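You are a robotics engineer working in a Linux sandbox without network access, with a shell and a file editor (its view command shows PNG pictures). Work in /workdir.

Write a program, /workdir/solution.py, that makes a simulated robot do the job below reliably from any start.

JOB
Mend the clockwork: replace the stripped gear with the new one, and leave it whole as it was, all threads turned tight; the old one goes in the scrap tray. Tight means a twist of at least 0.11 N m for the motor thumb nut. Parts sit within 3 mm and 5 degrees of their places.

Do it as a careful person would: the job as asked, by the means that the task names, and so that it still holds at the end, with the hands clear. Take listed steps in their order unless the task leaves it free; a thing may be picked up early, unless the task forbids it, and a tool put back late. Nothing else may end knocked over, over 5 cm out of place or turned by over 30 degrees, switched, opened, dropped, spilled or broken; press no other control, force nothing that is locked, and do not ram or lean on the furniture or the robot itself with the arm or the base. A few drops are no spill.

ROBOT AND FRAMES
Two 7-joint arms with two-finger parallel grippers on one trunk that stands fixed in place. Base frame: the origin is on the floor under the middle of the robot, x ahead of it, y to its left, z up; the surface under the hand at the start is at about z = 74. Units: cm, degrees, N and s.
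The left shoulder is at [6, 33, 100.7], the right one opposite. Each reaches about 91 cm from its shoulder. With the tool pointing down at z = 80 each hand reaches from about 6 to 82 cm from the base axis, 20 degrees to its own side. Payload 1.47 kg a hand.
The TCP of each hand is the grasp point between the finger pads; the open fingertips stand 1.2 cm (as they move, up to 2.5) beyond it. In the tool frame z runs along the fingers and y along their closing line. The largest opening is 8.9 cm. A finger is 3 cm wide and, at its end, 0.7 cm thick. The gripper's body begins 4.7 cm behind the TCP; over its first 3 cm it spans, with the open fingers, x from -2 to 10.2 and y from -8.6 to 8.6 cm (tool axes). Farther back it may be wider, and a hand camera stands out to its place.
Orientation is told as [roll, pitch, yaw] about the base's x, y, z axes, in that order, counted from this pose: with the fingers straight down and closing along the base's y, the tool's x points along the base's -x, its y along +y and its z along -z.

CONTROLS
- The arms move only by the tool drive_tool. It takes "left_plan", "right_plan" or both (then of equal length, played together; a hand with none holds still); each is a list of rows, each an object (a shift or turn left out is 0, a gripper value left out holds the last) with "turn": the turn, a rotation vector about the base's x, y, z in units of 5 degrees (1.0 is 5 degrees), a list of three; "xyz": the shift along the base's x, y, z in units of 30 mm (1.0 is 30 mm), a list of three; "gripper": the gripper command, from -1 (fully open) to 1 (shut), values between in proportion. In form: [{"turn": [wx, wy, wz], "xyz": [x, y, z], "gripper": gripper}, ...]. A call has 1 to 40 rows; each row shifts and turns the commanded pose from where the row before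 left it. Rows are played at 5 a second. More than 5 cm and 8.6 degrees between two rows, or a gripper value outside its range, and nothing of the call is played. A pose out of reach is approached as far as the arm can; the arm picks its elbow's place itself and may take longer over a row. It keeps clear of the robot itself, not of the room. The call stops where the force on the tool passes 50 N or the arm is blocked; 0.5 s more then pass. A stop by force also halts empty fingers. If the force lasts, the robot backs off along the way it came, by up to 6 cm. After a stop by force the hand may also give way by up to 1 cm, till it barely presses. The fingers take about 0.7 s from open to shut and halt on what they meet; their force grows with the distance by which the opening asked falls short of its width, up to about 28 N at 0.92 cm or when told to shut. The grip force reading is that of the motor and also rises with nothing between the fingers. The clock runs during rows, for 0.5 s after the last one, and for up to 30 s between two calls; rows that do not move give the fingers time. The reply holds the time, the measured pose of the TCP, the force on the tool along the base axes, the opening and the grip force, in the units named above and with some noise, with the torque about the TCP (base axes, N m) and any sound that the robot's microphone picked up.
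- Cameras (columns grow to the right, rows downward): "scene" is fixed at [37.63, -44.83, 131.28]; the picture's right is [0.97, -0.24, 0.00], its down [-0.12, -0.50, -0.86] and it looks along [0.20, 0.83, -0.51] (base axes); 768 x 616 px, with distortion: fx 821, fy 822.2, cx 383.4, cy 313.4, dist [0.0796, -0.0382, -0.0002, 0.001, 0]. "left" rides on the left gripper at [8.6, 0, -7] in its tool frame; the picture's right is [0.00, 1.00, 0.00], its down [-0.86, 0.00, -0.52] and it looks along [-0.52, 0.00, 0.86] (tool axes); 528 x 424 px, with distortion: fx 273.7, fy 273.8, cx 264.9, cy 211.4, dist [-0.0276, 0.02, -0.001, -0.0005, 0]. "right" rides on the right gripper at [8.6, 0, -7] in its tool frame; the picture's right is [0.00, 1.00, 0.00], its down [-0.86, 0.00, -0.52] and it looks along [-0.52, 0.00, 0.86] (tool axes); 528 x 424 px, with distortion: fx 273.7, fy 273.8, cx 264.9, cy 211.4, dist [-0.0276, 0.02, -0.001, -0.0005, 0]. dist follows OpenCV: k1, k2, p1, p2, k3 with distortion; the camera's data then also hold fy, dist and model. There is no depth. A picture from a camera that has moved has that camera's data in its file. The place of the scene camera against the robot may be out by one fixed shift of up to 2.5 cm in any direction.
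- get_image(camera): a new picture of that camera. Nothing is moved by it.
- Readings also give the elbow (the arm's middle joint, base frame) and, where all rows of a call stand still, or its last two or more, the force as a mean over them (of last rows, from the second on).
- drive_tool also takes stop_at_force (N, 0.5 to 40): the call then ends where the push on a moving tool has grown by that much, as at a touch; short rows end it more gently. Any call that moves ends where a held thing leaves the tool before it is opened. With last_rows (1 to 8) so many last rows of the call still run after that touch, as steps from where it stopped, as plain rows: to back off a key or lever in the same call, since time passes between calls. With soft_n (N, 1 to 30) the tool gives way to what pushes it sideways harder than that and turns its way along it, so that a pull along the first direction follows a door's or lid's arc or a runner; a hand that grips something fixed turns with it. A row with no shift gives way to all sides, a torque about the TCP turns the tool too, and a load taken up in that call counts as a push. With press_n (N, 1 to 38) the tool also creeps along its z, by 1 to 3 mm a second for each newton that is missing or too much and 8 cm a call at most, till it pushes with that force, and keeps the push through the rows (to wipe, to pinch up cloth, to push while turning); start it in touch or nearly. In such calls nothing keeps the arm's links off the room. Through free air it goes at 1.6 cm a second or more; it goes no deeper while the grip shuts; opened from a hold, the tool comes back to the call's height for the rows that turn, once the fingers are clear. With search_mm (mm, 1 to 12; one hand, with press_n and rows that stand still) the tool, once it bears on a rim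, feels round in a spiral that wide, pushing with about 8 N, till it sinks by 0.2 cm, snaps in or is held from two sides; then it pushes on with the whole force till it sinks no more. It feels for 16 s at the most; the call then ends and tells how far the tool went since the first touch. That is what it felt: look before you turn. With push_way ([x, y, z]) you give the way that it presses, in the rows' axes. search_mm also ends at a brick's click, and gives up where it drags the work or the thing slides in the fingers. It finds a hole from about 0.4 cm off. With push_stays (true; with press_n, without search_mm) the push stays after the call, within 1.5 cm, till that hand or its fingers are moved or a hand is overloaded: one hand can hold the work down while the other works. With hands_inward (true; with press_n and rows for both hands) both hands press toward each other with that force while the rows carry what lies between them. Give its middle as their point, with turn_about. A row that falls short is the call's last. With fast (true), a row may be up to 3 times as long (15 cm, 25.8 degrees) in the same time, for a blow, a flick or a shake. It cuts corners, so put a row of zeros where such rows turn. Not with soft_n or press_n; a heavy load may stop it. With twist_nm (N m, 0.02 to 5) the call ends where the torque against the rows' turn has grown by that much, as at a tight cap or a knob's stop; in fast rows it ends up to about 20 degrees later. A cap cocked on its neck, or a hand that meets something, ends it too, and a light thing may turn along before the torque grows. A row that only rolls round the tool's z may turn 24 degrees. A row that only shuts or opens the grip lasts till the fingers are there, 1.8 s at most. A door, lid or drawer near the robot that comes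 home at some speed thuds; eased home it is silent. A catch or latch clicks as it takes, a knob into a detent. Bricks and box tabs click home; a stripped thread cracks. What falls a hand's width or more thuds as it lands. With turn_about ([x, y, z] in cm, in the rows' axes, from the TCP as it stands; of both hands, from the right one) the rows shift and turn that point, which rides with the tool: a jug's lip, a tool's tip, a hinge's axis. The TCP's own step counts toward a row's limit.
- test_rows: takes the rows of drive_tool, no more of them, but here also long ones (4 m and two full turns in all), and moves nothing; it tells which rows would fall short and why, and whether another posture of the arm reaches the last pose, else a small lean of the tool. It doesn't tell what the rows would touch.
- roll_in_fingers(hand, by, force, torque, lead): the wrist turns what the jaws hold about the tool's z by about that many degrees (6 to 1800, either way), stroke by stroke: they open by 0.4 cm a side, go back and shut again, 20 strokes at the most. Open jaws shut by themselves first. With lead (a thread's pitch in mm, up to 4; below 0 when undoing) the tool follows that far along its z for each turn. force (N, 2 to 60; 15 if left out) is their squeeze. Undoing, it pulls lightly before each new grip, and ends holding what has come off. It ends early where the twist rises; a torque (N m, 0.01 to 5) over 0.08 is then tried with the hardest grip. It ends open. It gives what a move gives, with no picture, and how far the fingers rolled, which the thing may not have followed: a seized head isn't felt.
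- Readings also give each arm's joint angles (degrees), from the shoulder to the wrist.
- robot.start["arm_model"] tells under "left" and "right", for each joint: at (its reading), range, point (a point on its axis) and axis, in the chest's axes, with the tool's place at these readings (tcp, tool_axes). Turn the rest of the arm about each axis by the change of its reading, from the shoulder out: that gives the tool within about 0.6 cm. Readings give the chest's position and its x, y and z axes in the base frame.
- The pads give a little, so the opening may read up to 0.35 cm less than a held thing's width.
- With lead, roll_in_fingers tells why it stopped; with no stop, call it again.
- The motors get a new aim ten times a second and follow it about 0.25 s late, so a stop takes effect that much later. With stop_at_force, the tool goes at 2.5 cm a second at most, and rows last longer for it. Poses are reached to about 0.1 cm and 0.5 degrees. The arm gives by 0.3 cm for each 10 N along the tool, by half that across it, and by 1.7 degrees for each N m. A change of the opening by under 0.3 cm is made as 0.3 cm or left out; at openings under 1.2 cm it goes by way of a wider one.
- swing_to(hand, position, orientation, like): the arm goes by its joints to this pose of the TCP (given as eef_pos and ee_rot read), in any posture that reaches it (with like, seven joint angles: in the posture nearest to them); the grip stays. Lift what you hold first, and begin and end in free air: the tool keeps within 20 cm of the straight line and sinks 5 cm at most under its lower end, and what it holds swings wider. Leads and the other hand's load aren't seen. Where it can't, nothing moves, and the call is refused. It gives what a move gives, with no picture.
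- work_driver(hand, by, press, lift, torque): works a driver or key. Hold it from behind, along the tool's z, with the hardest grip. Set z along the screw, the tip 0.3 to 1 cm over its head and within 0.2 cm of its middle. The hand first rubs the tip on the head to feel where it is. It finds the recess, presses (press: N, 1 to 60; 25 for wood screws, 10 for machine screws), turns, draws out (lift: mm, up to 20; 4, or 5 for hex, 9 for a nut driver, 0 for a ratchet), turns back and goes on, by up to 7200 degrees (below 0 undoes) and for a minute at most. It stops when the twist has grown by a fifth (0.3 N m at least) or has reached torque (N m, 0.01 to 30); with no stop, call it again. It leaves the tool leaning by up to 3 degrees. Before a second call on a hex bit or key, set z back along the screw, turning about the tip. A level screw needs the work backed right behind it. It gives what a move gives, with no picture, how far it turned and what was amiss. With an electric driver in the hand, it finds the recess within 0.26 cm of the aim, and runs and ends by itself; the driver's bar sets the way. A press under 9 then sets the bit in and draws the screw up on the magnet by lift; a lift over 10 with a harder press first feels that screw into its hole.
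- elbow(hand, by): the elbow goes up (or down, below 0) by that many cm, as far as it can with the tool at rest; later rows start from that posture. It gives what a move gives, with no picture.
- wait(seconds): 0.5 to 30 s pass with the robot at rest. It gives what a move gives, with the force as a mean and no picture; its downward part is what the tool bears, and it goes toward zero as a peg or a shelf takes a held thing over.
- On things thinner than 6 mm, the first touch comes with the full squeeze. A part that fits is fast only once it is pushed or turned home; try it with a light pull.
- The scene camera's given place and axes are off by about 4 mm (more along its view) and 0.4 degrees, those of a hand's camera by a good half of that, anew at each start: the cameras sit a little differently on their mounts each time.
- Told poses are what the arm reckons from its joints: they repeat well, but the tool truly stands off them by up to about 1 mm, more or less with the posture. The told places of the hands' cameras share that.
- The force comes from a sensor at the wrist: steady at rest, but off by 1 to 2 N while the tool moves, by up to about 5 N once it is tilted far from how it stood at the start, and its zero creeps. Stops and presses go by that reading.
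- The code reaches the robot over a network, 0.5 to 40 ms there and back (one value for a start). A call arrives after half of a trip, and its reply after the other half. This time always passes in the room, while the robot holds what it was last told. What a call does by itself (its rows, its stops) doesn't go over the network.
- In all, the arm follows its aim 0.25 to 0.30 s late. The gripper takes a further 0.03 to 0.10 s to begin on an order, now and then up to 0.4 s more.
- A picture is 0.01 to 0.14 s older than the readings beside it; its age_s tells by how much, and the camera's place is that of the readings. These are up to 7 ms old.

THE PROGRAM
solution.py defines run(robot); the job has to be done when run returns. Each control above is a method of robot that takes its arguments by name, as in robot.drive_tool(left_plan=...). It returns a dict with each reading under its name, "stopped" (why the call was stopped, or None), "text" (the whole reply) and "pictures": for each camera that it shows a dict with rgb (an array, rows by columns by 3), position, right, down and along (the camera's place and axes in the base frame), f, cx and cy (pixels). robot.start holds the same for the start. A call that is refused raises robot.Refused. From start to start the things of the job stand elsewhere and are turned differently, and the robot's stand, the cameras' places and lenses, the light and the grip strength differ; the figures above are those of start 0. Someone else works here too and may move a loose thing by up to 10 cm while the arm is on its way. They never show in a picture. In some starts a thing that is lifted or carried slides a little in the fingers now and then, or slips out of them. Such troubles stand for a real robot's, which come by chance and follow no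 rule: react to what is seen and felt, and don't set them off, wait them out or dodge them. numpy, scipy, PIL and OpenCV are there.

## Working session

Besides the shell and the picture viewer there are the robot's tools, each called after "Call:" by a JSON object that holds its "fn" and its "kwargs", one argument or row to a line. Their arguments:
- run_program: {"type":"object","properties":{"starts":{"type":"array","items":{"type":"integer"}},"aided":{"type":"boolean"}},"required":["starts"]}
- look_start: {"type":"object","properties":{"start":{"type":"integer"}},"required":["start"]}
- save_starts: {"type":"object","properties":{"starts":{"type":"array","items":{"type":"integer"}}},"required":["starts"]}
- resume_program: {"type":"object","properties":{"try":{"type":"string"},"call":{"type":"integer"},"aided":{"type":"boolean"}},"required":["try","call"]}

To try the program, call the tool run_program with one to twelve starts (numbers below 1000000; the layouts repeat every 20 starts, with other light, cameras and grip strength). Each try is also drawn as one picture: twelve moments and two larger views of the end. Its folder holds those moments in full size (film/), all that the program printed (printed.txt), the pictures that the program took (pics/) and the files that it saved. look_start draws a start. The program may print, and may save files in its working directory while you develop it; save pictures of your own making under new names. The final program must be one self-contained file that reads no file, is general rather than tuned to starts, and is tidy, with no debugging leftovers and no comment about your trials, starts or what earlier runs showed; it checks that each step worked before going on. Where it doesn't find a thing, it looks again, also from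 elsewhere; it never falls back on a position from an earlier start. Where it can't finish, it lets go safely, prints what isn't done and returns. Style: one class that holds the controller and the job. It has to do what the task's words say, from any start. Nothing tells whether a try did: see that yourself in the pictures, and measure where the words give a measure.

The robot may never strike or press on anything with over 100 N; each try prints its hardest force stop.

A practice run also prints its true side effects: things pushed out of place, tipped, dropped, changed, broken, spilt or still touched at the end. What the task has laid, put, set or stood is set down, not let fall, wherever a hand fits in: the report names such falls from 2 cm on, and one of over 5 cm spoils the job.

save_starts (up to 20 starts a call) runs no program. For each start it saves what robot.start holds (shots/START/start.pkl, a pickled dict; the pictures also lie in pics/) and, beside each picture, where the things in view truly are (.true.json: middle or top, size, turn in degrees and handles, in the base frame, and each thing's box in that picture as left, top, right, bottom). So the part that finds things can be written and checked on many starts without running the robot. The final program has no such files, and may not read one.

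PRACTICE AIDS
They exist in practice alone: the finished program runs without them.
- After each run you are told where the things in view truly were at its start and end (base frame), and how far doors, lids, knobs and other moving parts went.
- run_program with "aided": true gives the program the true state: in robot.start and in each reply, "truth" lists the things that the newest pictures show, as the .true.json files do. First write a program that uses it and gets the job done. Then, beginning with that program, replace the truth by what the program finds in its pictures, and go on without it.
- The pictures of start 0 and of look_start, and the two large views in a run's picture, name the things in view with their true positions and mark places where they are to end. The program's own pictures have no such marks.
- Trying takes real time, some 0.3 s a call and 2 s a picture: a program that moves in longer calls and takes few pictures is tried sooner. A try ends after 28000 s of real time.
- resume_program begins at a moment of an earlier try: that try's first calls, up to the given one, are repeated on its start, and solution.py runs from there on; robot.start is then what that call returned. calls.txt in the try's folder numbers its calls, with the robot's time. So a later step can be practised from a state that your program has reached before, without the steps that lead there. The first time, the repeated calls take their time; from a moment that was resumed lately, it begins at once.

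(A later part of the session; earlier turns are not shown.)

```bash
cd /workdir; n=$(grep -n "SETBACK the arm fell" runs/023_start56/log.txt | head -1 | cut -d: -f1); awk -v n=$n 'NR>=n-22 && NR<=n+8' runs/023_start56/log.txt | sed -E 's/drive_tool\///' | cut -c1-170; grep -E "plan|outline|SETBACK|set down" runs/023_start56/log.txt | tail -32 | cut -c1-170
```

```text
#467 travel/circle/locate 752.8 [44.26, 2.02, 86.47] [0.2, -0.4, -165.6] F [-0.4, -0.5, -0.4] T 0.02 g 8.84 0.0 el 14 j7 24  
#468 PIC 55 circle/locate/recover
#469 move/cross 755.7 [43.16, -0.27, 86.55] [0.5, -0.1, 114.2] F [0.0, -0.6, -0.2] T 0.02 g 8.84 0.2 el 18 j7 -44  
#470 PIC 56 circle/locate/recover
#471 move/cross 758.6 [40.62, 0.42, 86.5] [0.2, -0.3, 34.2] F [-0.1, -0.5, -0.2] T 0.03 g 8.84 0.0 el 22 j7 -113  
#472 PIC 57 circle/locate/recover
   > scan 0.93 [42.311  1.208 74.7  ]
   > fits [(4370, 94), (4356, 94), (4350, 92), (4349, 94), (4347, 94), (4342, 93), (4337, 92), (4333, 93), (4317, 93)]
   > outline 0.89 [42.268  1.124 74.885] [ 0.032  0.997 -0.067]
   > plan 1.25 (np.float64(-91.86577653229506), array([ 1.159, -0.038,  0.   ])) [0.5  0.   0.45] 45 [-0.766 -0.     0.643]
#473 move/cross 765.7 [41.58, 1.06, 86.46] [0.3, -0.2, 160.4] F [-0.4, -0.7, -0.3] T 0.02 g 3.12 0.0 el 18 j7 -1  
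#474 move/cross 769.3 [42.32, 1.64, 86.46] [0.4, -0.1, -91.6] F [-0.4, -0.4, 0.0] T 0.03 g 3.12 0.0 el 11 j7 93  
#475 move/cross 770.3 [42.33, 1.61, 86.47] [0.2, 0.9, -91.7] F [-0.6, -0.6, 0.3] T 0.02 g 3.12 0.1 el 11 j7 93  
#476 move/lower 776.1 [42.28, 1.64, 77.01] [0.2, 0.9, -91.7] F [-0.1, -0.4, -0.1] T 0.02 g 3.12 0.1 el 8 j7 89  
#477 set_jaws/close_on 777.0 [42.28, 1.64, 77.02] [0.2, 0.9, -91.7] F [-0.3, -0.5, 0.1] T 0.02 g 1.84 27.8 el 8 j7 89  
#478 move/lift 778.0 [42.26, 1.66, 77.25] [0.2, 0.9, -91.7] F [-0.7, -0.7, -0.7] T 0.02 g 1.84 27.8 el 8 j7 89  
#479 move/lift 779.2 [42.27, 1.65, 77.79] [0.2, 0.9, -91.7] F [-0.7, -0.4, -0.2] T 0.02 g 1.84 28.2 el 8 j7 89  
#480 move/lift 781.6 [42.27, 1.66, 79.96] [0.2, 0.9, -91.7] F [-0.7, -0.6, -0.1] T 0.02 g 1.84 27.4 el 9 j7 90  
#481 move/lift 783.2 [42.29, 1.66, 86.57] [0.2, 0.9, -91.7] F [-0.7, -0.3, -0.6] T 0.02 g 1.84 28.0 el 11 j7 94  
#482 move/cross 784.6 [37.33, -3.53, 86.47] [0.5, -0.3, -89.7] F [-0.3, -0.4, 0.0] T 0.02 g 1.84 28.3 el 12 j7 103  
#483 move/cross 787.9 [37.34, -3.51, 86.59] [0.5, 41.1, -89.6] F [-0.5, -0.8, -0.8] T -0.03 g 1.84 27.8 el 13 j7 150  
#484 move/set_down 788.9 [37.33, -3.49, 86.57] [0.5, 41.0, -89.6] F [-0.6, -1.0, -0.2] T -0.03 g 1.84 28.1 el 13 j7 150  
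   > SETBACK the arm fell short of its goal
#485 move/back_off 789.6 [37.33, -3.49, 86.57] [0.5, 41.0, -89.6] F [-0.7, -0.8, -0.3] T -0.04 g 1.84 28.2 el 13 j7 150  
   > SETBACK the arm fell short of its goal
#486 move/back_off 790.6 [37.33, -3.49, 86.57] [0.5, 41.0, -89.6] F [-0.4, -0.9, -0.2] T -0.02 g 1.84 27.7 el 13 j7 150  
#487 move/lift 791.6 [37.33, -3.49, 86.57] [0.5, 41.0, -89.6] F [-0.6, -0.8, -0.2] T -0.03 g 1.84 27.7 el 13 j7 150  
#488 move/cross 793.9 [37.41, -1.87, 86.46] [-0.1, 0.0, -89.7] F [-0.3, -0.3, -0.2] T 0.03 g 1.84 28.5 el 25 j7 133  
#489 move/set_down 794.9 [37.3, -1.89, 86.45] [-0.1, 0.1, -89.7] F [-0.1, -0.5, -0.1] T 0.03 g 1.84 27.6 el 25 j7 134  
#490 move/set_down 796.3 [37.29, -1.86, 79.55] [-0.1, 0.1, -89.7] F [-0.3, -0.5, 0.1] T 0.01 g 1.84 27.4 el 21 j7 128  
#491 move/lower 800.0 [37.32, -1.95, 77.01] [-0.1, 0.1, -89.7] F [-0.5, -0.2, 0.5] T 0.03 g 1.84 27.9 el 19 j7 126 stopped in row 16 (left hand): the force on the tool ch
   > outline 1.0 [49.636 24.676 74.571] [-0.011  0.016  1.   ]
   > SETBACK the second thumb nut slipped out of the fingers
   > outline 0.81 [30.746 -0.693 74.487] [ 0.012  0.001 -1.   ]
   > plan 2.66 (np.float64(-175.26762009328513), array([ 0.055, -0.663,  0.   ])) [0.7  0.   0.35] 70 [-0.94   0.    -0.342]
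   > set down -0.02
   > outline 0.89 [42.268  1.124 74.885] [ 0.032  0.997 -0.067]
   > plan 1.25 (np.float64(-91.86577653229506), array([ 1.159, -0.038,  0.   ])) [0.5  0.   0.45] 45 [-0.766 -0.     0.643]
   > SETBACK the arm fell short of its goal
   > SETBACK the arm fell short of its goal
   > set down 0.03
   > outline 0.87 [37.325 -2.533 74.859] [-0.035  0.999 -0.013]
   > plan 0.77 (np.float64(-88.01536621197556), array([-0.746, -0.026, -0.   ])) [0.9  0.   0.65] 70 [-0.342 -0.     0.94 ]
   > SETBACK the arm fell short of its goal
   > set down -0.19
   > outline 0.86 [37.385 -2.504 74.856] [-0.052  0.999  0.002]
   > plan 0.87 (np.float64(-87.03260904392141), array([0.129, 0.007, 0.   ])) [0.9  0.   0.65] 70 [-0.342  0.     0.94 ]
   > SETBACK the arm fell short of its goal
   > set down 0.05
   > outline 0.87 [37.375 -2.353 74.857] [-0.028  1.     0.008]
   > plan 0.87 (np.float64(-88.41673343767252), array([ 0.444,  0.012, -0.   ])) [0.9  0.   0.65] 70 [-0.342 -0.     0.94 ]
   > SETBACK the second thumb nut slipped out of the fingers
   > outline 0.71 [36.594  0.796 74.51 ] [ 0.    -0.037 -0.999]
   > plan 2.92 (np.float64(-89.99999999999983), array([2.851, 0.   , 0.   ])) [0.7  0.   0.35] 70 [-0.906  0.    -0.423]
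   > set down -0.02
   > outline 0.88 [30.367  3.265 74.859] [-0.013  1.    -0.01 ]
   > plan 1.24 (np.float64(-89.26744667281764), array([-0.583, -0.007, -0.   ])) [0.9  0.   0.65] 70 [-0.342 -0.     0.94 ]
   > SETBACK the arm fell short of its goal
   > set down -0.01
   > outline 0.88 [37.427 -2.427 74.857] [-0.019  1.    -0.01 ]
   > plan 0.92 (np.float64(-88.92171978132956), array([ 9.441,  0.178, -0.   ])) [0.9  0.   0.65] 70 [-0.5    0.     0.866]
   > SETBACK the arm fell short of its goal
   > set down -0.18
```

```bash
cd /workdir && python3 - <<'EOF'
import glob,re
for d in sorted(glob.glob('runs/023_start*')):
    L=open(d+'/log.txt').read().split('\n')
    els=[int(x) for l in L for x in re.findall(r' el (\d+)',l)]
    ref=[i for i,l in enumerate(L) if 'move/tuck_elbow' in l and 'swing' not in L[i-1]]
    print(d,'max el',max(els),'swings',sum('swing/' in l for l in L),'refused',len(ref))
    for i in ref[:7]: print('     ',re.sub(r' F \[.*?\] T \S+','',L[i-1])[:130])
EOF
```

```text
runs/023_start0 max el 37 swings 2 refused 0
runs/023_start1 max el 40 swings 5 refused 0
runs/023_start16 max el 40 swings 11 refused 1
      #288 drive_tool/move/lift 449.7 [45.29, 8.31, 92.5] [-0.1, 0.0, -90.1] g 2.59 27.8 el 31 j7 125  
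runs/023_start2 max el 39 swings 10 refused 0
runs/023_start25 max el 41 swings 10 refused 0
runs/023_start26 max el 41 swings 11 refused 0
runs/023_start27 max el 39 swings 6 refused 0
runs/023_start29 max el 41 swings 15 refused 1
      #205 drive_tool/move/lift 351.8 [35.8, 9.35, 92.48] [-0.3, 0.0, -90.5] g 3.8 28.1 el 41 j7 144  
runs/023_start3 max el 40 swings 8 refused 0
runs/023_start4 max el 47 swings 9 refused 0
runs/023_start56 max el 40 swings 14 refused 3
      #213 drive_tool/move/lift 359.7 [36.72, 9.33, 92.62] [0.0, -0.1, -89.7] g 2.6 27.6 el 40 j7 142  
      #217 drive_tool/move/lift 364.9 [33.79, 9.65, 92.51] [0.0, -0.1, -89.7] g 2.6 27.5 el 40 j7 141  
      #220 drive_tool/move/lift 368.6 [33.8, 9.69, 92.53] [0.0, -0.1, -89.7] g 2.6 28.1 el 40 j7 141  
runs/023_start9 max el 44 swings 8 refused 6
      #176 drive_tool/move/lift 300.6 [36.66, 9.55, 92.54] [0.1, 0.0, -90.1] g 3.81 27.8 el 40 j7 141  
      #180 drive_tool/move/lift 305.9 [33.73, 9.23, 92.53] [0.1, 0.0, -90.1] g 3.81 27.9 el 39 j7 140  
      #184 drive_tool/move/lift 310.8 [30.76, 8.87, 92.52] [0.1, 0.0, -90.1] g 3.81 28.2 el 41 j7 145  
      #188 drive_tool/move/lift 315.7 [27.79, 8.6, 92.55] [0.1, 0.0, -90.1] g 3.81 27.1 el 42 j7 149  
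      #192 drive_tool/move/lift 320.4 [26.73, 8.5, 92.52] [0.1, 0.1, -90.1] g 3.81 28.4 el 43 j7 151  
      #195 drive_tool/move/lift 324.1 [26.75, 8.5, 92.56] [0.1, 0.1, -90.1] g 3.81 27.7 el 43 j7 150  
```

```bash
cd /workdir && wc -l core.py && sed -n 1,420p core.py
```

```text
1444 core.py
"""Mends the clockwork motor: the stripped gear is swapped for the new one.

The left arm does the work and its camera finds and measures everything. Lengths are in cm, angles
in degrees. A pose is (x, y, yaw). The motor's own frame has y along the cover, toward its stripe.
"""
from collections import namedtuple

import cv2
import numpy as np
from scipy.optimize import least_squares
from scipy.spatial.transform import Rotation

TABLE = 74.0
TRAVEL = TABLE + 12.5           # height of the TCP at which a held part clears the motor
SURVEY = TABLE + 28.0
SHOULDER = np.array([6.0, 33.0])
UPRIGHT_REACH = 69.0            # from the shoulder; farther out the tool has to lean
WRIST = 24.7                    # from the TCP to the wrist's centre
FULL_GAP = 8.9
SLACK = 1.2                     # by so much the jaws open wider than a part, and are asked to shut narrower
WRIST_RANGE = (-125, 160)       # yaws of the tool, counted from the middle of the last joint's range
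PITCHES = np.arange(-25, 71, 5)     # at which a part can be set down; above 0 the camera is raised
UP = np.array([0.0, 0.0, 1.0])
LEVEL = np.zeros(3)
WORK_YAW = -90.0                # the camera on the motor's +y side, the jaws across the cover
RIGHT_PARK = np.array([32.0, -28.0, TABLE + 31])
HAND_MARGIN, ELBOW_MARGIN = 4.0, 7.0    # by which they keep off the table's left edge
ELBOW_DRIFT = np.array([2, 2, 0.6, 0.15, 0.6, 0.6, 0.6])    # how far the elbow may wander for each unit of a move
STILL = {'xyz': [0, 0, 0]}

# Hue range and saturation range of each material, after white balance.
COLOURS = {
    'blue': (205, 245, 0.35, 1.0), 'yellow': (44, 60, 0.55, 1.0), 'brass': (35, 44, 0.42, 1.0),
    'wood': (25, 36, 0.3, 0.53), 'orange': (10, 23, 0.55, 1.0), 'brown': (21, 34, 0.42, 0.8),
    'green': (100, 150, 0.2, 1.0),
}
# Weights of red, green and blue under which a hole in that material stands out best.
HOLE_CONTRAST = {'blue': (-1, 0, 1), 'yellow': (1, 0, -1), 'brass': (0, 1, 1), 'brown': (1, 1, 0), 'green': (1, 1, 1)}

# half: half sizes; bulk, top, grasp: heights of the widest portion, the top and the TCP over the foot;
# width: the jaws' gap on it; profile: radius, top and whether it has the part's colour, from the foot up;
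# seat: y and foot height on the motor; shelf: where to park it, in the motor's frame.
Part = namedtuple('Part', 'name colour half bulk top bore grasp width profile seat shelf')
NUT_A = Part('first thumb nut', 'brass', (0.95,), 0.75, 1.3, 0.27, 2.8, 1.87,
             ((0.55, 0.2, True), (0.95, 1.3, True)), (-6.2, 6.1), (-1, -14))
NUT_B = NUT_A._replace(name='second thumb nut', seat=(6.2, 6.1), shelf=(-8, -14))
COVER = Part('cover', 'yellow', (1.9, 7.62), 0.9, 1.0, 0.2, 2.65, 3.81, (), (0.0, 5.05), (-18.5, -2))
GOVERNOR = Part('governor', 'green', (1.3,), 1.15, 1.7, 0.21, 3.3, 2.6,
                ((0.9, 0.6, False), (1.3, 1.7, True)), (-3.3, 4.2), (-11.5, -2))
NEW_GEAR = Part('new gear', 'brass', (1.97,), 0.45, 2.2, 0.21, 3.7, 1.29,
                ((0.65, 0.2, True), (1.97, 0.7, True), (0.65, 2.2, True)), (-0.4, 3.7), (-11.5, 5))
OLD_GEAR = NEW_GEAR._replace(name='stripped gear', colour='brown')
TRAY = Part('scrap tray', 'orange', (5.0, 4.25), 1.5, 2.2, 0, 0, 0, (), None, None)
NUTS = (NUT_A, NUT_B)

# How a part sits in the hand: the jaws' gap, and its bulk's middle and its rotation in the hand's frame.
Grip = namedtuple('Grip', 'width middle turn')

# What stays on the motor: x, y, half sizes, lowest and highest height, and the colour if a part may be taken for it.
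FIXTURES = (
    (0, 0, (7.0, 8.2), 0, 1.8, 'wood'), (0.9, 0, (5.6, 7.5), 1.8, 1.9, 'blue'),     # base and plate
    (0, -6.2, (0.55,), 1.9, 6.0, 'brass'), (0, 6.2, (0.55,), 1.9, 6.0, 'brass'),    # posts
    (0, -6.2, (0.25,), 6.0, 7.4, None), (0, 6.2, (0.25,), 6.0, 7.4, None),          # studs
    (0, -0.4, (0.45,), 1.9, 3.7, 'brass'), (0, -0.4, (0.2,), 3.7, 6.55, None),      # the gear's axle
    (0, -3.3, (0.4,), 1.9, 6.55, None),                                             # the governor's axle
    (0, 2.6, (2.1,), 3.2, 4.6, None), (0, 2.6, (0.7,), 4.6, 6.55, None),            # steel gear
    (3.8, 2.6, (2.8,), 1.9, 4.2, None), (3.8, 2.6, (1.75,), 4.2, 8.1, None),        # barrel and winder
)
TRAY_FLOOR = 0.4
TRAY_SHAPE = ((0, 0, TRAY.half, 0, TRAY_FLOOR, 'orange'),
              *[(x, 0, (0.35, 4.25), 0, TRAY.top, 'orange') for x in (-4.65, 4.65)],
              *[(0, y, (5.0, 0.35), 0, TRAY.top, 'orange') for y in (-3.9, 3.9)])

COVER_GRIP = -1.2               # y of the grip on the cover, clear of the winder
STRIPE = 4.45                   # y of its dark stripe
PLATE_HEIGHT = 1.87
PIN_HEIGHT = 7.4                # the studs' tips
AXLE_HEIGHT = 6.55
PLATE_MIDDLE = np.array([0.9, 0.0, 0.0])
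PLATE_HOLES = PLATE_MIDDLE + np.array([[1.27 * i, 1.27 * j, 0] for i in range(-4, 5) for j in np.arange(-5.5, 6)])
COVER_HOLES = np.array([[1.27 * i, 1.27 * j, 0] for i in (-1, 0, 1) for j in np.arange(-5.5, 6)
                        if j != 3.5 and (i or j in (5.5, 1.5, 0.5, -1.5, -3.5, -5.5))])

ATTEMPTS = 8                    # at each step

THREAD_LENGTH = 0.5
STROKE = 216                    # one turn of the wrist on a nut
STROKE_LEAD = 0.08 * STROKE / 360
TIGHT, TIGHT_ENOUGH = 0.18, 0.13    # N m

# Where the TCP goes to look: for the motor (x, y), and from the motor on (x, y and the tool's yaw).
OVERLOOKS = ((45, 18), (45, -2), (58, 22), (32, 24))
CALIBRATION_POSES = ((3, 5, -90), (-4, -6, -90), (-2, 0, -180), (3, -5, -270), (-4, 6, -270))
LOOKOUTS = ((-7, 17, -270), (-7, -2, -270), (-7, -6, -90), (-18, 10, -315), (0, 20, -240), (-16, -10, -60),
            (0, -12, -120), (-7, 14, -90))
SEARCH_SITES = ((-3, 0), (-14, -13), (-14, 14), (3, 20), (3, -14), (-12, 26))

CELL = 0.5                      # the map of the free table top
MAP_CENTRE, MAP_HALF = np.array([50.0, 20.0, TABLE]), 50.0


def jaws(gap):
    """The row that sets the jaws to a gap."""
    return {'gripper': 1 - 2 * gap / FULL_GAP}


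def shares(mask):
    """Equal weights over a mask that sum to one."""
    return np.float32(mask) / max(mask.sum(), 1)


def spin(yaw):
    """Matrix of a turn about the vertical."""
    return Rotation.from_euler('z', yaw, degrees=True).as_matrix()


def about(axis, angle):
    return Rotation.from_euler(axis, angle, degrees=True)


def attitude(yaw, tilt):
    """The tool's rotation for a yaw and then a tilt, which is a level rotation vector."""
    return Rotation.from_rotvec(tilt, degrees=True) * about('z', yaw)


def yaw_and_tilt(rotation, near_yaw):
    _, _, z, w = rotation.as_quat()
    yaw = near_yaw + wrap(np.degrees(2 * np.arctan2(z, w)) - near_yaw)
    return yaw, (rotation * about('z', -yaw)).as_rotvec(degrees=True)


def wrap(angle, period=360):
    return (angle + period / 2) % period - period / 2


def bearing(place):
    """The direction from the shoulder to a place."""
    return float(np.degrees(np.arctan2(place[1] - SHOULDER[1], place[0] - SHOULDER[0])))


def wrist_angle(place, yaw):
    """About where the last joint stands when the tool is over a place at a yaw."""
    return yaw + 180 - bearing(place)


def point(pose, height, x=0.0, y=0.0):
    """The point (x, y) of a pose's own frame at the given height."""
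    return np.array([pose[0], pose[1], height]) + spin(pose[2]) @ [x, y, 0]


def grid(half_x, half_y, step):
    xs, ys = (np.arange(-round(h / step), round(h / step) + 1) * step for h in (half_x, half_y))
    x, y = np.meshgrid(xs, ys, indexing='ij')
    return np.stack([x, y, 0 * x], -1)


def outside(points, half):
    """How far points lie outside a disc or a rectangle about the origin."""
    if len(half) == 1:
        return np.hypot(points[..., 0], points[..., 1]) - half[0]
    return (np.abs(points[..., :2]) - half).max(-1)


def prism(half, low, high):
    """The corners of a drum or a box about the z axis."""
    outline = ([half[0] * spin(angle)[:2, 0] for angle in range(0, 360, 18)] if len(half) == 1
               else [(x * half[0], y * half[1]) for x in (-1, 1) for y in (-1, 1)])
    return np.array([[x, y, z] for z in (low, high) for x, y in outline])


def sections(part):
    """Half sizes, foot, top and whether it has the part's colour, for each section of a part."""
    if not part.profile:
        return [(part.half, 0, part.top, True)]
    feet = [0] + [top for _, top, _ in part.profile]
    return [((radius,), foot, top, coloured) for foot, (radius, top, coloured) in zip(feet, part.profile)]


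def pieces(part):
    """A part's convex pieces about its bulk's middle, from the foot up: 0 grey, 1 of its colour, 2 dark."""
    if part == COVER:
        plate, stripe = (prism(half, part.top, part.top) for half in (part.half, (1.9, 0.3)))
        shapes = [(plate, 1), (stripe + [0, STRIPE, 0], 2)]
    else:
        foot, top = ((prism((part.bore,), z, z), 2) for z in (0, part.top))
        shapes = [foot, *[(prism(*size), int(coloured)) for *size, coloured in sections(part)], top]
    return [(corners - part.bulk * UP, paint) for corners, paint in shapes]


def hull(part):
    """Points on the outside of a part, about its bulk's middle."""
    if part == COVER:
        return np.vstack([prism((1.9, y), 0, part.top) for y in np.linspace(1, 7.62, 4)]) - part.bulk * UP
    return np.vstack([corners for corners, _ in pieces(part)[1:-1]])


def fingertip(gap):
    """How far the fingers reach beyond the TCP."""
    return 2.5 - 1.35 * (gap / FULL_GAP) ** 2


def hand_shape(width):
    """Points on the hand as it shuts on a part; its frame has z toward the wrist and the camera at -x."""
    tip, jaw = fingertip(width), (width + SLACK) / 2
    side = [(x, y, rise - tip) for x in np.linspace(-1.5, 1.5, 5)
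            for rise, thickness in ((0, 0.7), (1.2, 1.0), (2.4, 1.5)) for y in (width / 2, jaw + 0.1, jaw + thickness)]
    side += [(x, jaw + y, z) for x in (-1.9, 0, 1.9) for y, z in ((0, 2.0), (2.5, 2.0), (3.5, 3.5), (5, 4.7))]
    side += [(x, 2.2, 4.7) for x in (-10.2, -7.5, -5, 2)] + [(3.8, 3.0, z) for z in (9, 14, 19, 24)]
    return np.vstack([side, np.multiply(side, [1, -1, 1])])


class Mender:
    """The arm's controller, the vision and the job."""

    class Setback(Exception):
        """A step went wrong and may be tried again."""

    def __init__(self, robot):
        self.robot = robot
        self.state = robot.start
        self.aim = self.measured_aim(-90)   # commanded position, yaw and tilt of the tool
        self.lean = LEVEL                   # the tilt that moves are to end with
        self.way_back = None                # the aim from which a move that ran into something began
        self.mount = np.zeros(6)            # correction of the camera's told place and axes
        self.motor = None
        self.held = None
        self.grip = None
        self.fitted = {*NUTS, COVER, GOVERNOR, OLD_GEAR}
        self.tight = {*NUTS}
        self.places = {}                    # poses of the things that stand upright on the table
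        self.astray = {}                    # where parts that lie anyhow were last
        self.unloaded = 0.0                 # the upward force on the tool before the jaws shut
        self.setbacks = 0                   # in the present step
        self.view = None                    # the latest picture
        self.cells = MAP_CENTRE + grid(MAP_HALF, MAP_HALF, CELL)
        self.free = np.zeros(self.cells.shape[:2], bool)
        self.bare = self.free.copy()        # the cells that were ever seen free
        self.on_table = ~self.free
        self.left_edge = SHOULDER[1] + 17   # taken to be close until it is seen

    def note(self, *words):
        pass

    # ---------------------------------------------------------------- the arm

    @property
    def position(self):
        return np.array(self.state['left_eef_pos'], float)

    @property
    def rotation(self):
        return Rotation.from_euler('xyz', self.state['left_ee_rot'], degrees=True)

    @property
    def force(self):
        return np.array(self.state['left_ft_force'], float)

    @property
    def twist(self):
        return self.state['left_ft_torque'][2]

    @property
    def gap(self):
        return self.state['left_finger_gap']

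    @property
    def elbow_room(self):
        """How far the elbow may yet go to the left."""
        return self.left_edge - ELBOW_MARGIN - self.state['left_elbow'][1]

    @property
    def yaw(self):
        return self.aim[3]

    def measured_aim(self, near_yaw):
        yaw, tilt = yaw_and_tilt(self.rotation, near_yaw)
        return np.r_[self.position, yaw, tilt]

    def drive(self, rows, aim, **guard):
        """Plays rows that end at the aim; returns whether the guard stopped them."""
        self.state = self.robot.drive_tool(left_plan=rows, **guard)
        stopped, reached = self.state['stopped'], self.measured_aim((self.yaw + aim[3]) / 2)
        short = np.linalg.norm(reached[:3] - aim[:3]) > 1.2 or np.linalg.norm(reached[3:] - aim[3:]) > 4
        self.way_back = self.aim if (not guard if stopped else short) else None
        self.aim = reached if stopped or short else aim
        if self.held and (self.gap < self.grip.width - 0.4 or 'left the tool' in (stopped or '')):
            part, self.held, self.way_back = self.held, None, None
            self.lose(part, self.position)
            raise self.Setback(f'the {part.name} slipped out of the fingers')
        if self.way_back is not None:
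            raise self.Setback(f'the arm was {stopped}' if stopped else 'the arm fell short of its goal')
        return bool(stopped)

    def move(self, goal, yaw=None, gap=None, step=2.5, **guard):
        """Goes straight to the goal; returns whether the guard stopped it."""
        way = np.r_[goal, self.yaw if yaw is None else yaw, self.lean] - self.aim
        count = int(np.ceil(max(np.linalg.norm(way[:3]) / step, (abs(way[3]) + np.linalg.norm(way[4:])) / 8, 1)))
        aims = self.aim + np.linspace(0, 1, count + 1)[:, None] * way
        for first in range(0, count, 39):
            leg = aims[first:first + 40]
            turns = [(attitude(b[3], b[4:]) * attitude(a[3], a[4:]).inv()).as_rotvec(degrees=True)
                     for a, b in zip(leg, leg[1:])]
            rows = [{'xyz': list(way[:3] / count / 3), 'turn': list(turn / 5)} for turn in turns]
            if gap is not None:
                rows[0].update(jaws(gap))
            if self.drive(rows + [STILL], leg[-1].copy(), **guard):
                return True
        if np.linalg.norm(self.force) < 1.5:
            self.aim[:3] += 0.3 * (self.position - self.aim[:3])
        return False

    def roll(self, angle, rate=24, before=(), after=(), **guard):
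        """Turns the upright tool about its own axis, between other rows that leave it in place."""
        count = max(int(np.ceil(abs(angle) / rate)), 1)
        rows = [*before, *[{'turn': [0, 0, angle / count / 5]}] * count, *after]
        return self.drive(rows, np.r_[self.aim[:3], self.yaw + angle, spin(angle) @ self.aim[4:]], **guard)

    def set_jaws(self, gap):
        self.drive([jaws(gap)], self.aim)

    def lift(self, height, step=2.5, **guard):
        return self.move(np.r_[self.aim[:2], height], step=step, **guard)

    def lower(self, goal, force, step=0.1):
        """Feels its way down to the goal; returns how far short of it something was met."""
        met = np.inf
        while self.move(goal, step=step, stop_at_force=force):
            met, earlier = self.position[2], met
            if met > earlier - 0.1 or met < goal[2] + 0.25:
                return met - goal[2]
        return 0.0

    @staticmethod
    def elbow_wish(goal, yaw):
        """The y at which the elbow stays clear of whatever is to the left, however the wrist turns next."""
        return 0.8 * SHOULDER[1] + 0.2 * goal[1] - 3 - 0.04 * wrist_angle(goal, yaw)

    def posture(self, goal, yaw, tilt):
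        """Joint angles that reach a pose with the elbow where it is wished."""
        model, wanted = self.robot.start['arm_model']['left'], attitude(yaw, tilt)
        tool = Rotation.from_matrix(np.transpose(model['tool_axes'])) * about('y', 180)

        def errors(angles):
            turn, shift, joints = Rotation.identity(), np.array(self.state['chest position']), []
            for pivot, axis, change in zip(np.array(model['point']), np.array(model['axis']), angles - model['at']):
                joints.append(turn.apply(pivot) + shift)
                turn = turn * Rotation.from_rotvec(axis * change, degrees=True)
                shift = joints[-1] - turn.apply(pivot)
            return np.r_[turn.apply(model['tcp']) + shift - goal, 30 * (turn * tool * wanted.inv()).as_rotvec(),
                         0.1 * (joints[3][1] - self.elbow_wish(goal, yaw))]
        low, high = np.transpose(model['range']) + [[10], [-10]]
        guess = np.clip([40 - bearing(goal), 20, -30, 115, 0, 65, wrist_angle(goal, yaw)], low + 1, high - 1)
        return least_squares(errors, guess, bounds=(low, high), max_nfev=40).x

    def swing(self, goal, yaw):
        """Goes by the joints into a good posture at a pose in free air."""
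        try:
            self.state = self.robot.swing_to(
                hand='left', position=list(goal), like=list(self.posture(goal, yaw, self.lean)),
                orientation=list(attitude(yaw, self.lean).as_euler('xyz', degrees=True)))
        except self.robot.Refused as refusal:
            print('the posture was kept:', refusal)
            return
        self.aim = self.measured_aim(yaw)

    def free_elbow(self):
        """Raises the elbow, and so brings it inward, if it is far out to the left."""
        if self.elbow_room < 5:
            self.state = self.robot.elbow(hand='left', by=8)

    def tuck_elbow(self):
        """Brings the elbow to where it is wished; the tool ends where it was."""
        goal = self.aim[:3].copy()
        self.free_elbow()
        self.lift(max(goal[2], TRAVEL + 6))
        self.swing(self.aim[:3], self.yaw)
        self.move(goal)

    def brushes(self, end):
        """Whether the hand would come nearer to something tall on its straight way to an aim than at either end."""
        hand = hand_shape(FULL_GAP - SLACK)
        points = [aim[:3] + attitude(aim[3], aim[4:]).apply(hand) for aim in np.linspace(self.aim, end, 20)]
        crowding = self.crowding(np.array(points), self.held, 0)
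        return crowding.max() > max(crowding[0], crowding[-1]) + 0.5

    def cross(self, end, gap):
        """Goes straight to an aim in free air, in legs so short that the elbow cannot wander out of its room."""
        share = 0
        while share < 1:
            way = end - self.aim
            share = min(max(self.elbow_room, 6) / max(np.linalg.norm(way * ELBOW_DRIFT), 1), 1)
            aim = self.aim + share * way
            self.lean = aim[4:]
            self.move(aim[:3], aim[3], gap)
            if self.elbow_room < 7:
                self.tuck_elbow()

    def travel(self, goal, yaw, gap=None, tilt=None):
        """Goes over the top of everything to a goal at least as high, leaning if it is far, and minds the elbow."""
        if self.aim[2] < TRAVEL - 0.2:
            self.lift(TRAVEL)
        if tilt is None:
            way = goal[:2] - SHOULDER
            lean = np.degrees(np.arcsin(np.clip((np.linalg.norm(way) - UPRIGHT_REACH) / WRIST, 0, 0.5)))
            tilt = lean * np.array([way[1], -way[0], 0]) / np.linalg.norm(way)
        stops = [np.r_[goal, yaw, tilt]]
        if self.brushes(stops[0]):
            self.note('detour')
            clearing = self.motor_point(-6, 0, goal[2])
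            stops[:0] = np.r_[clearing, self.aim[3:]], np.r_[clearing, yaw, tilt]
        for stop in stops:
            self.cross(stop, gap)
        outward = self.state['left_elbow'][1] - self.elbow_wish(goal, yaw)
        if np.linalg.norm(tilt) < 30 and outward < -9:
            self.state = self.robot.elbow(hand='left', by=2)
        elif outward > 5 and (not self.held or self.elbow_room < 11):
            self.tuck_elbow()

    def park_right_arm(self):
        way = RIGHT_PARK - self.state['right_eef_pos']
```

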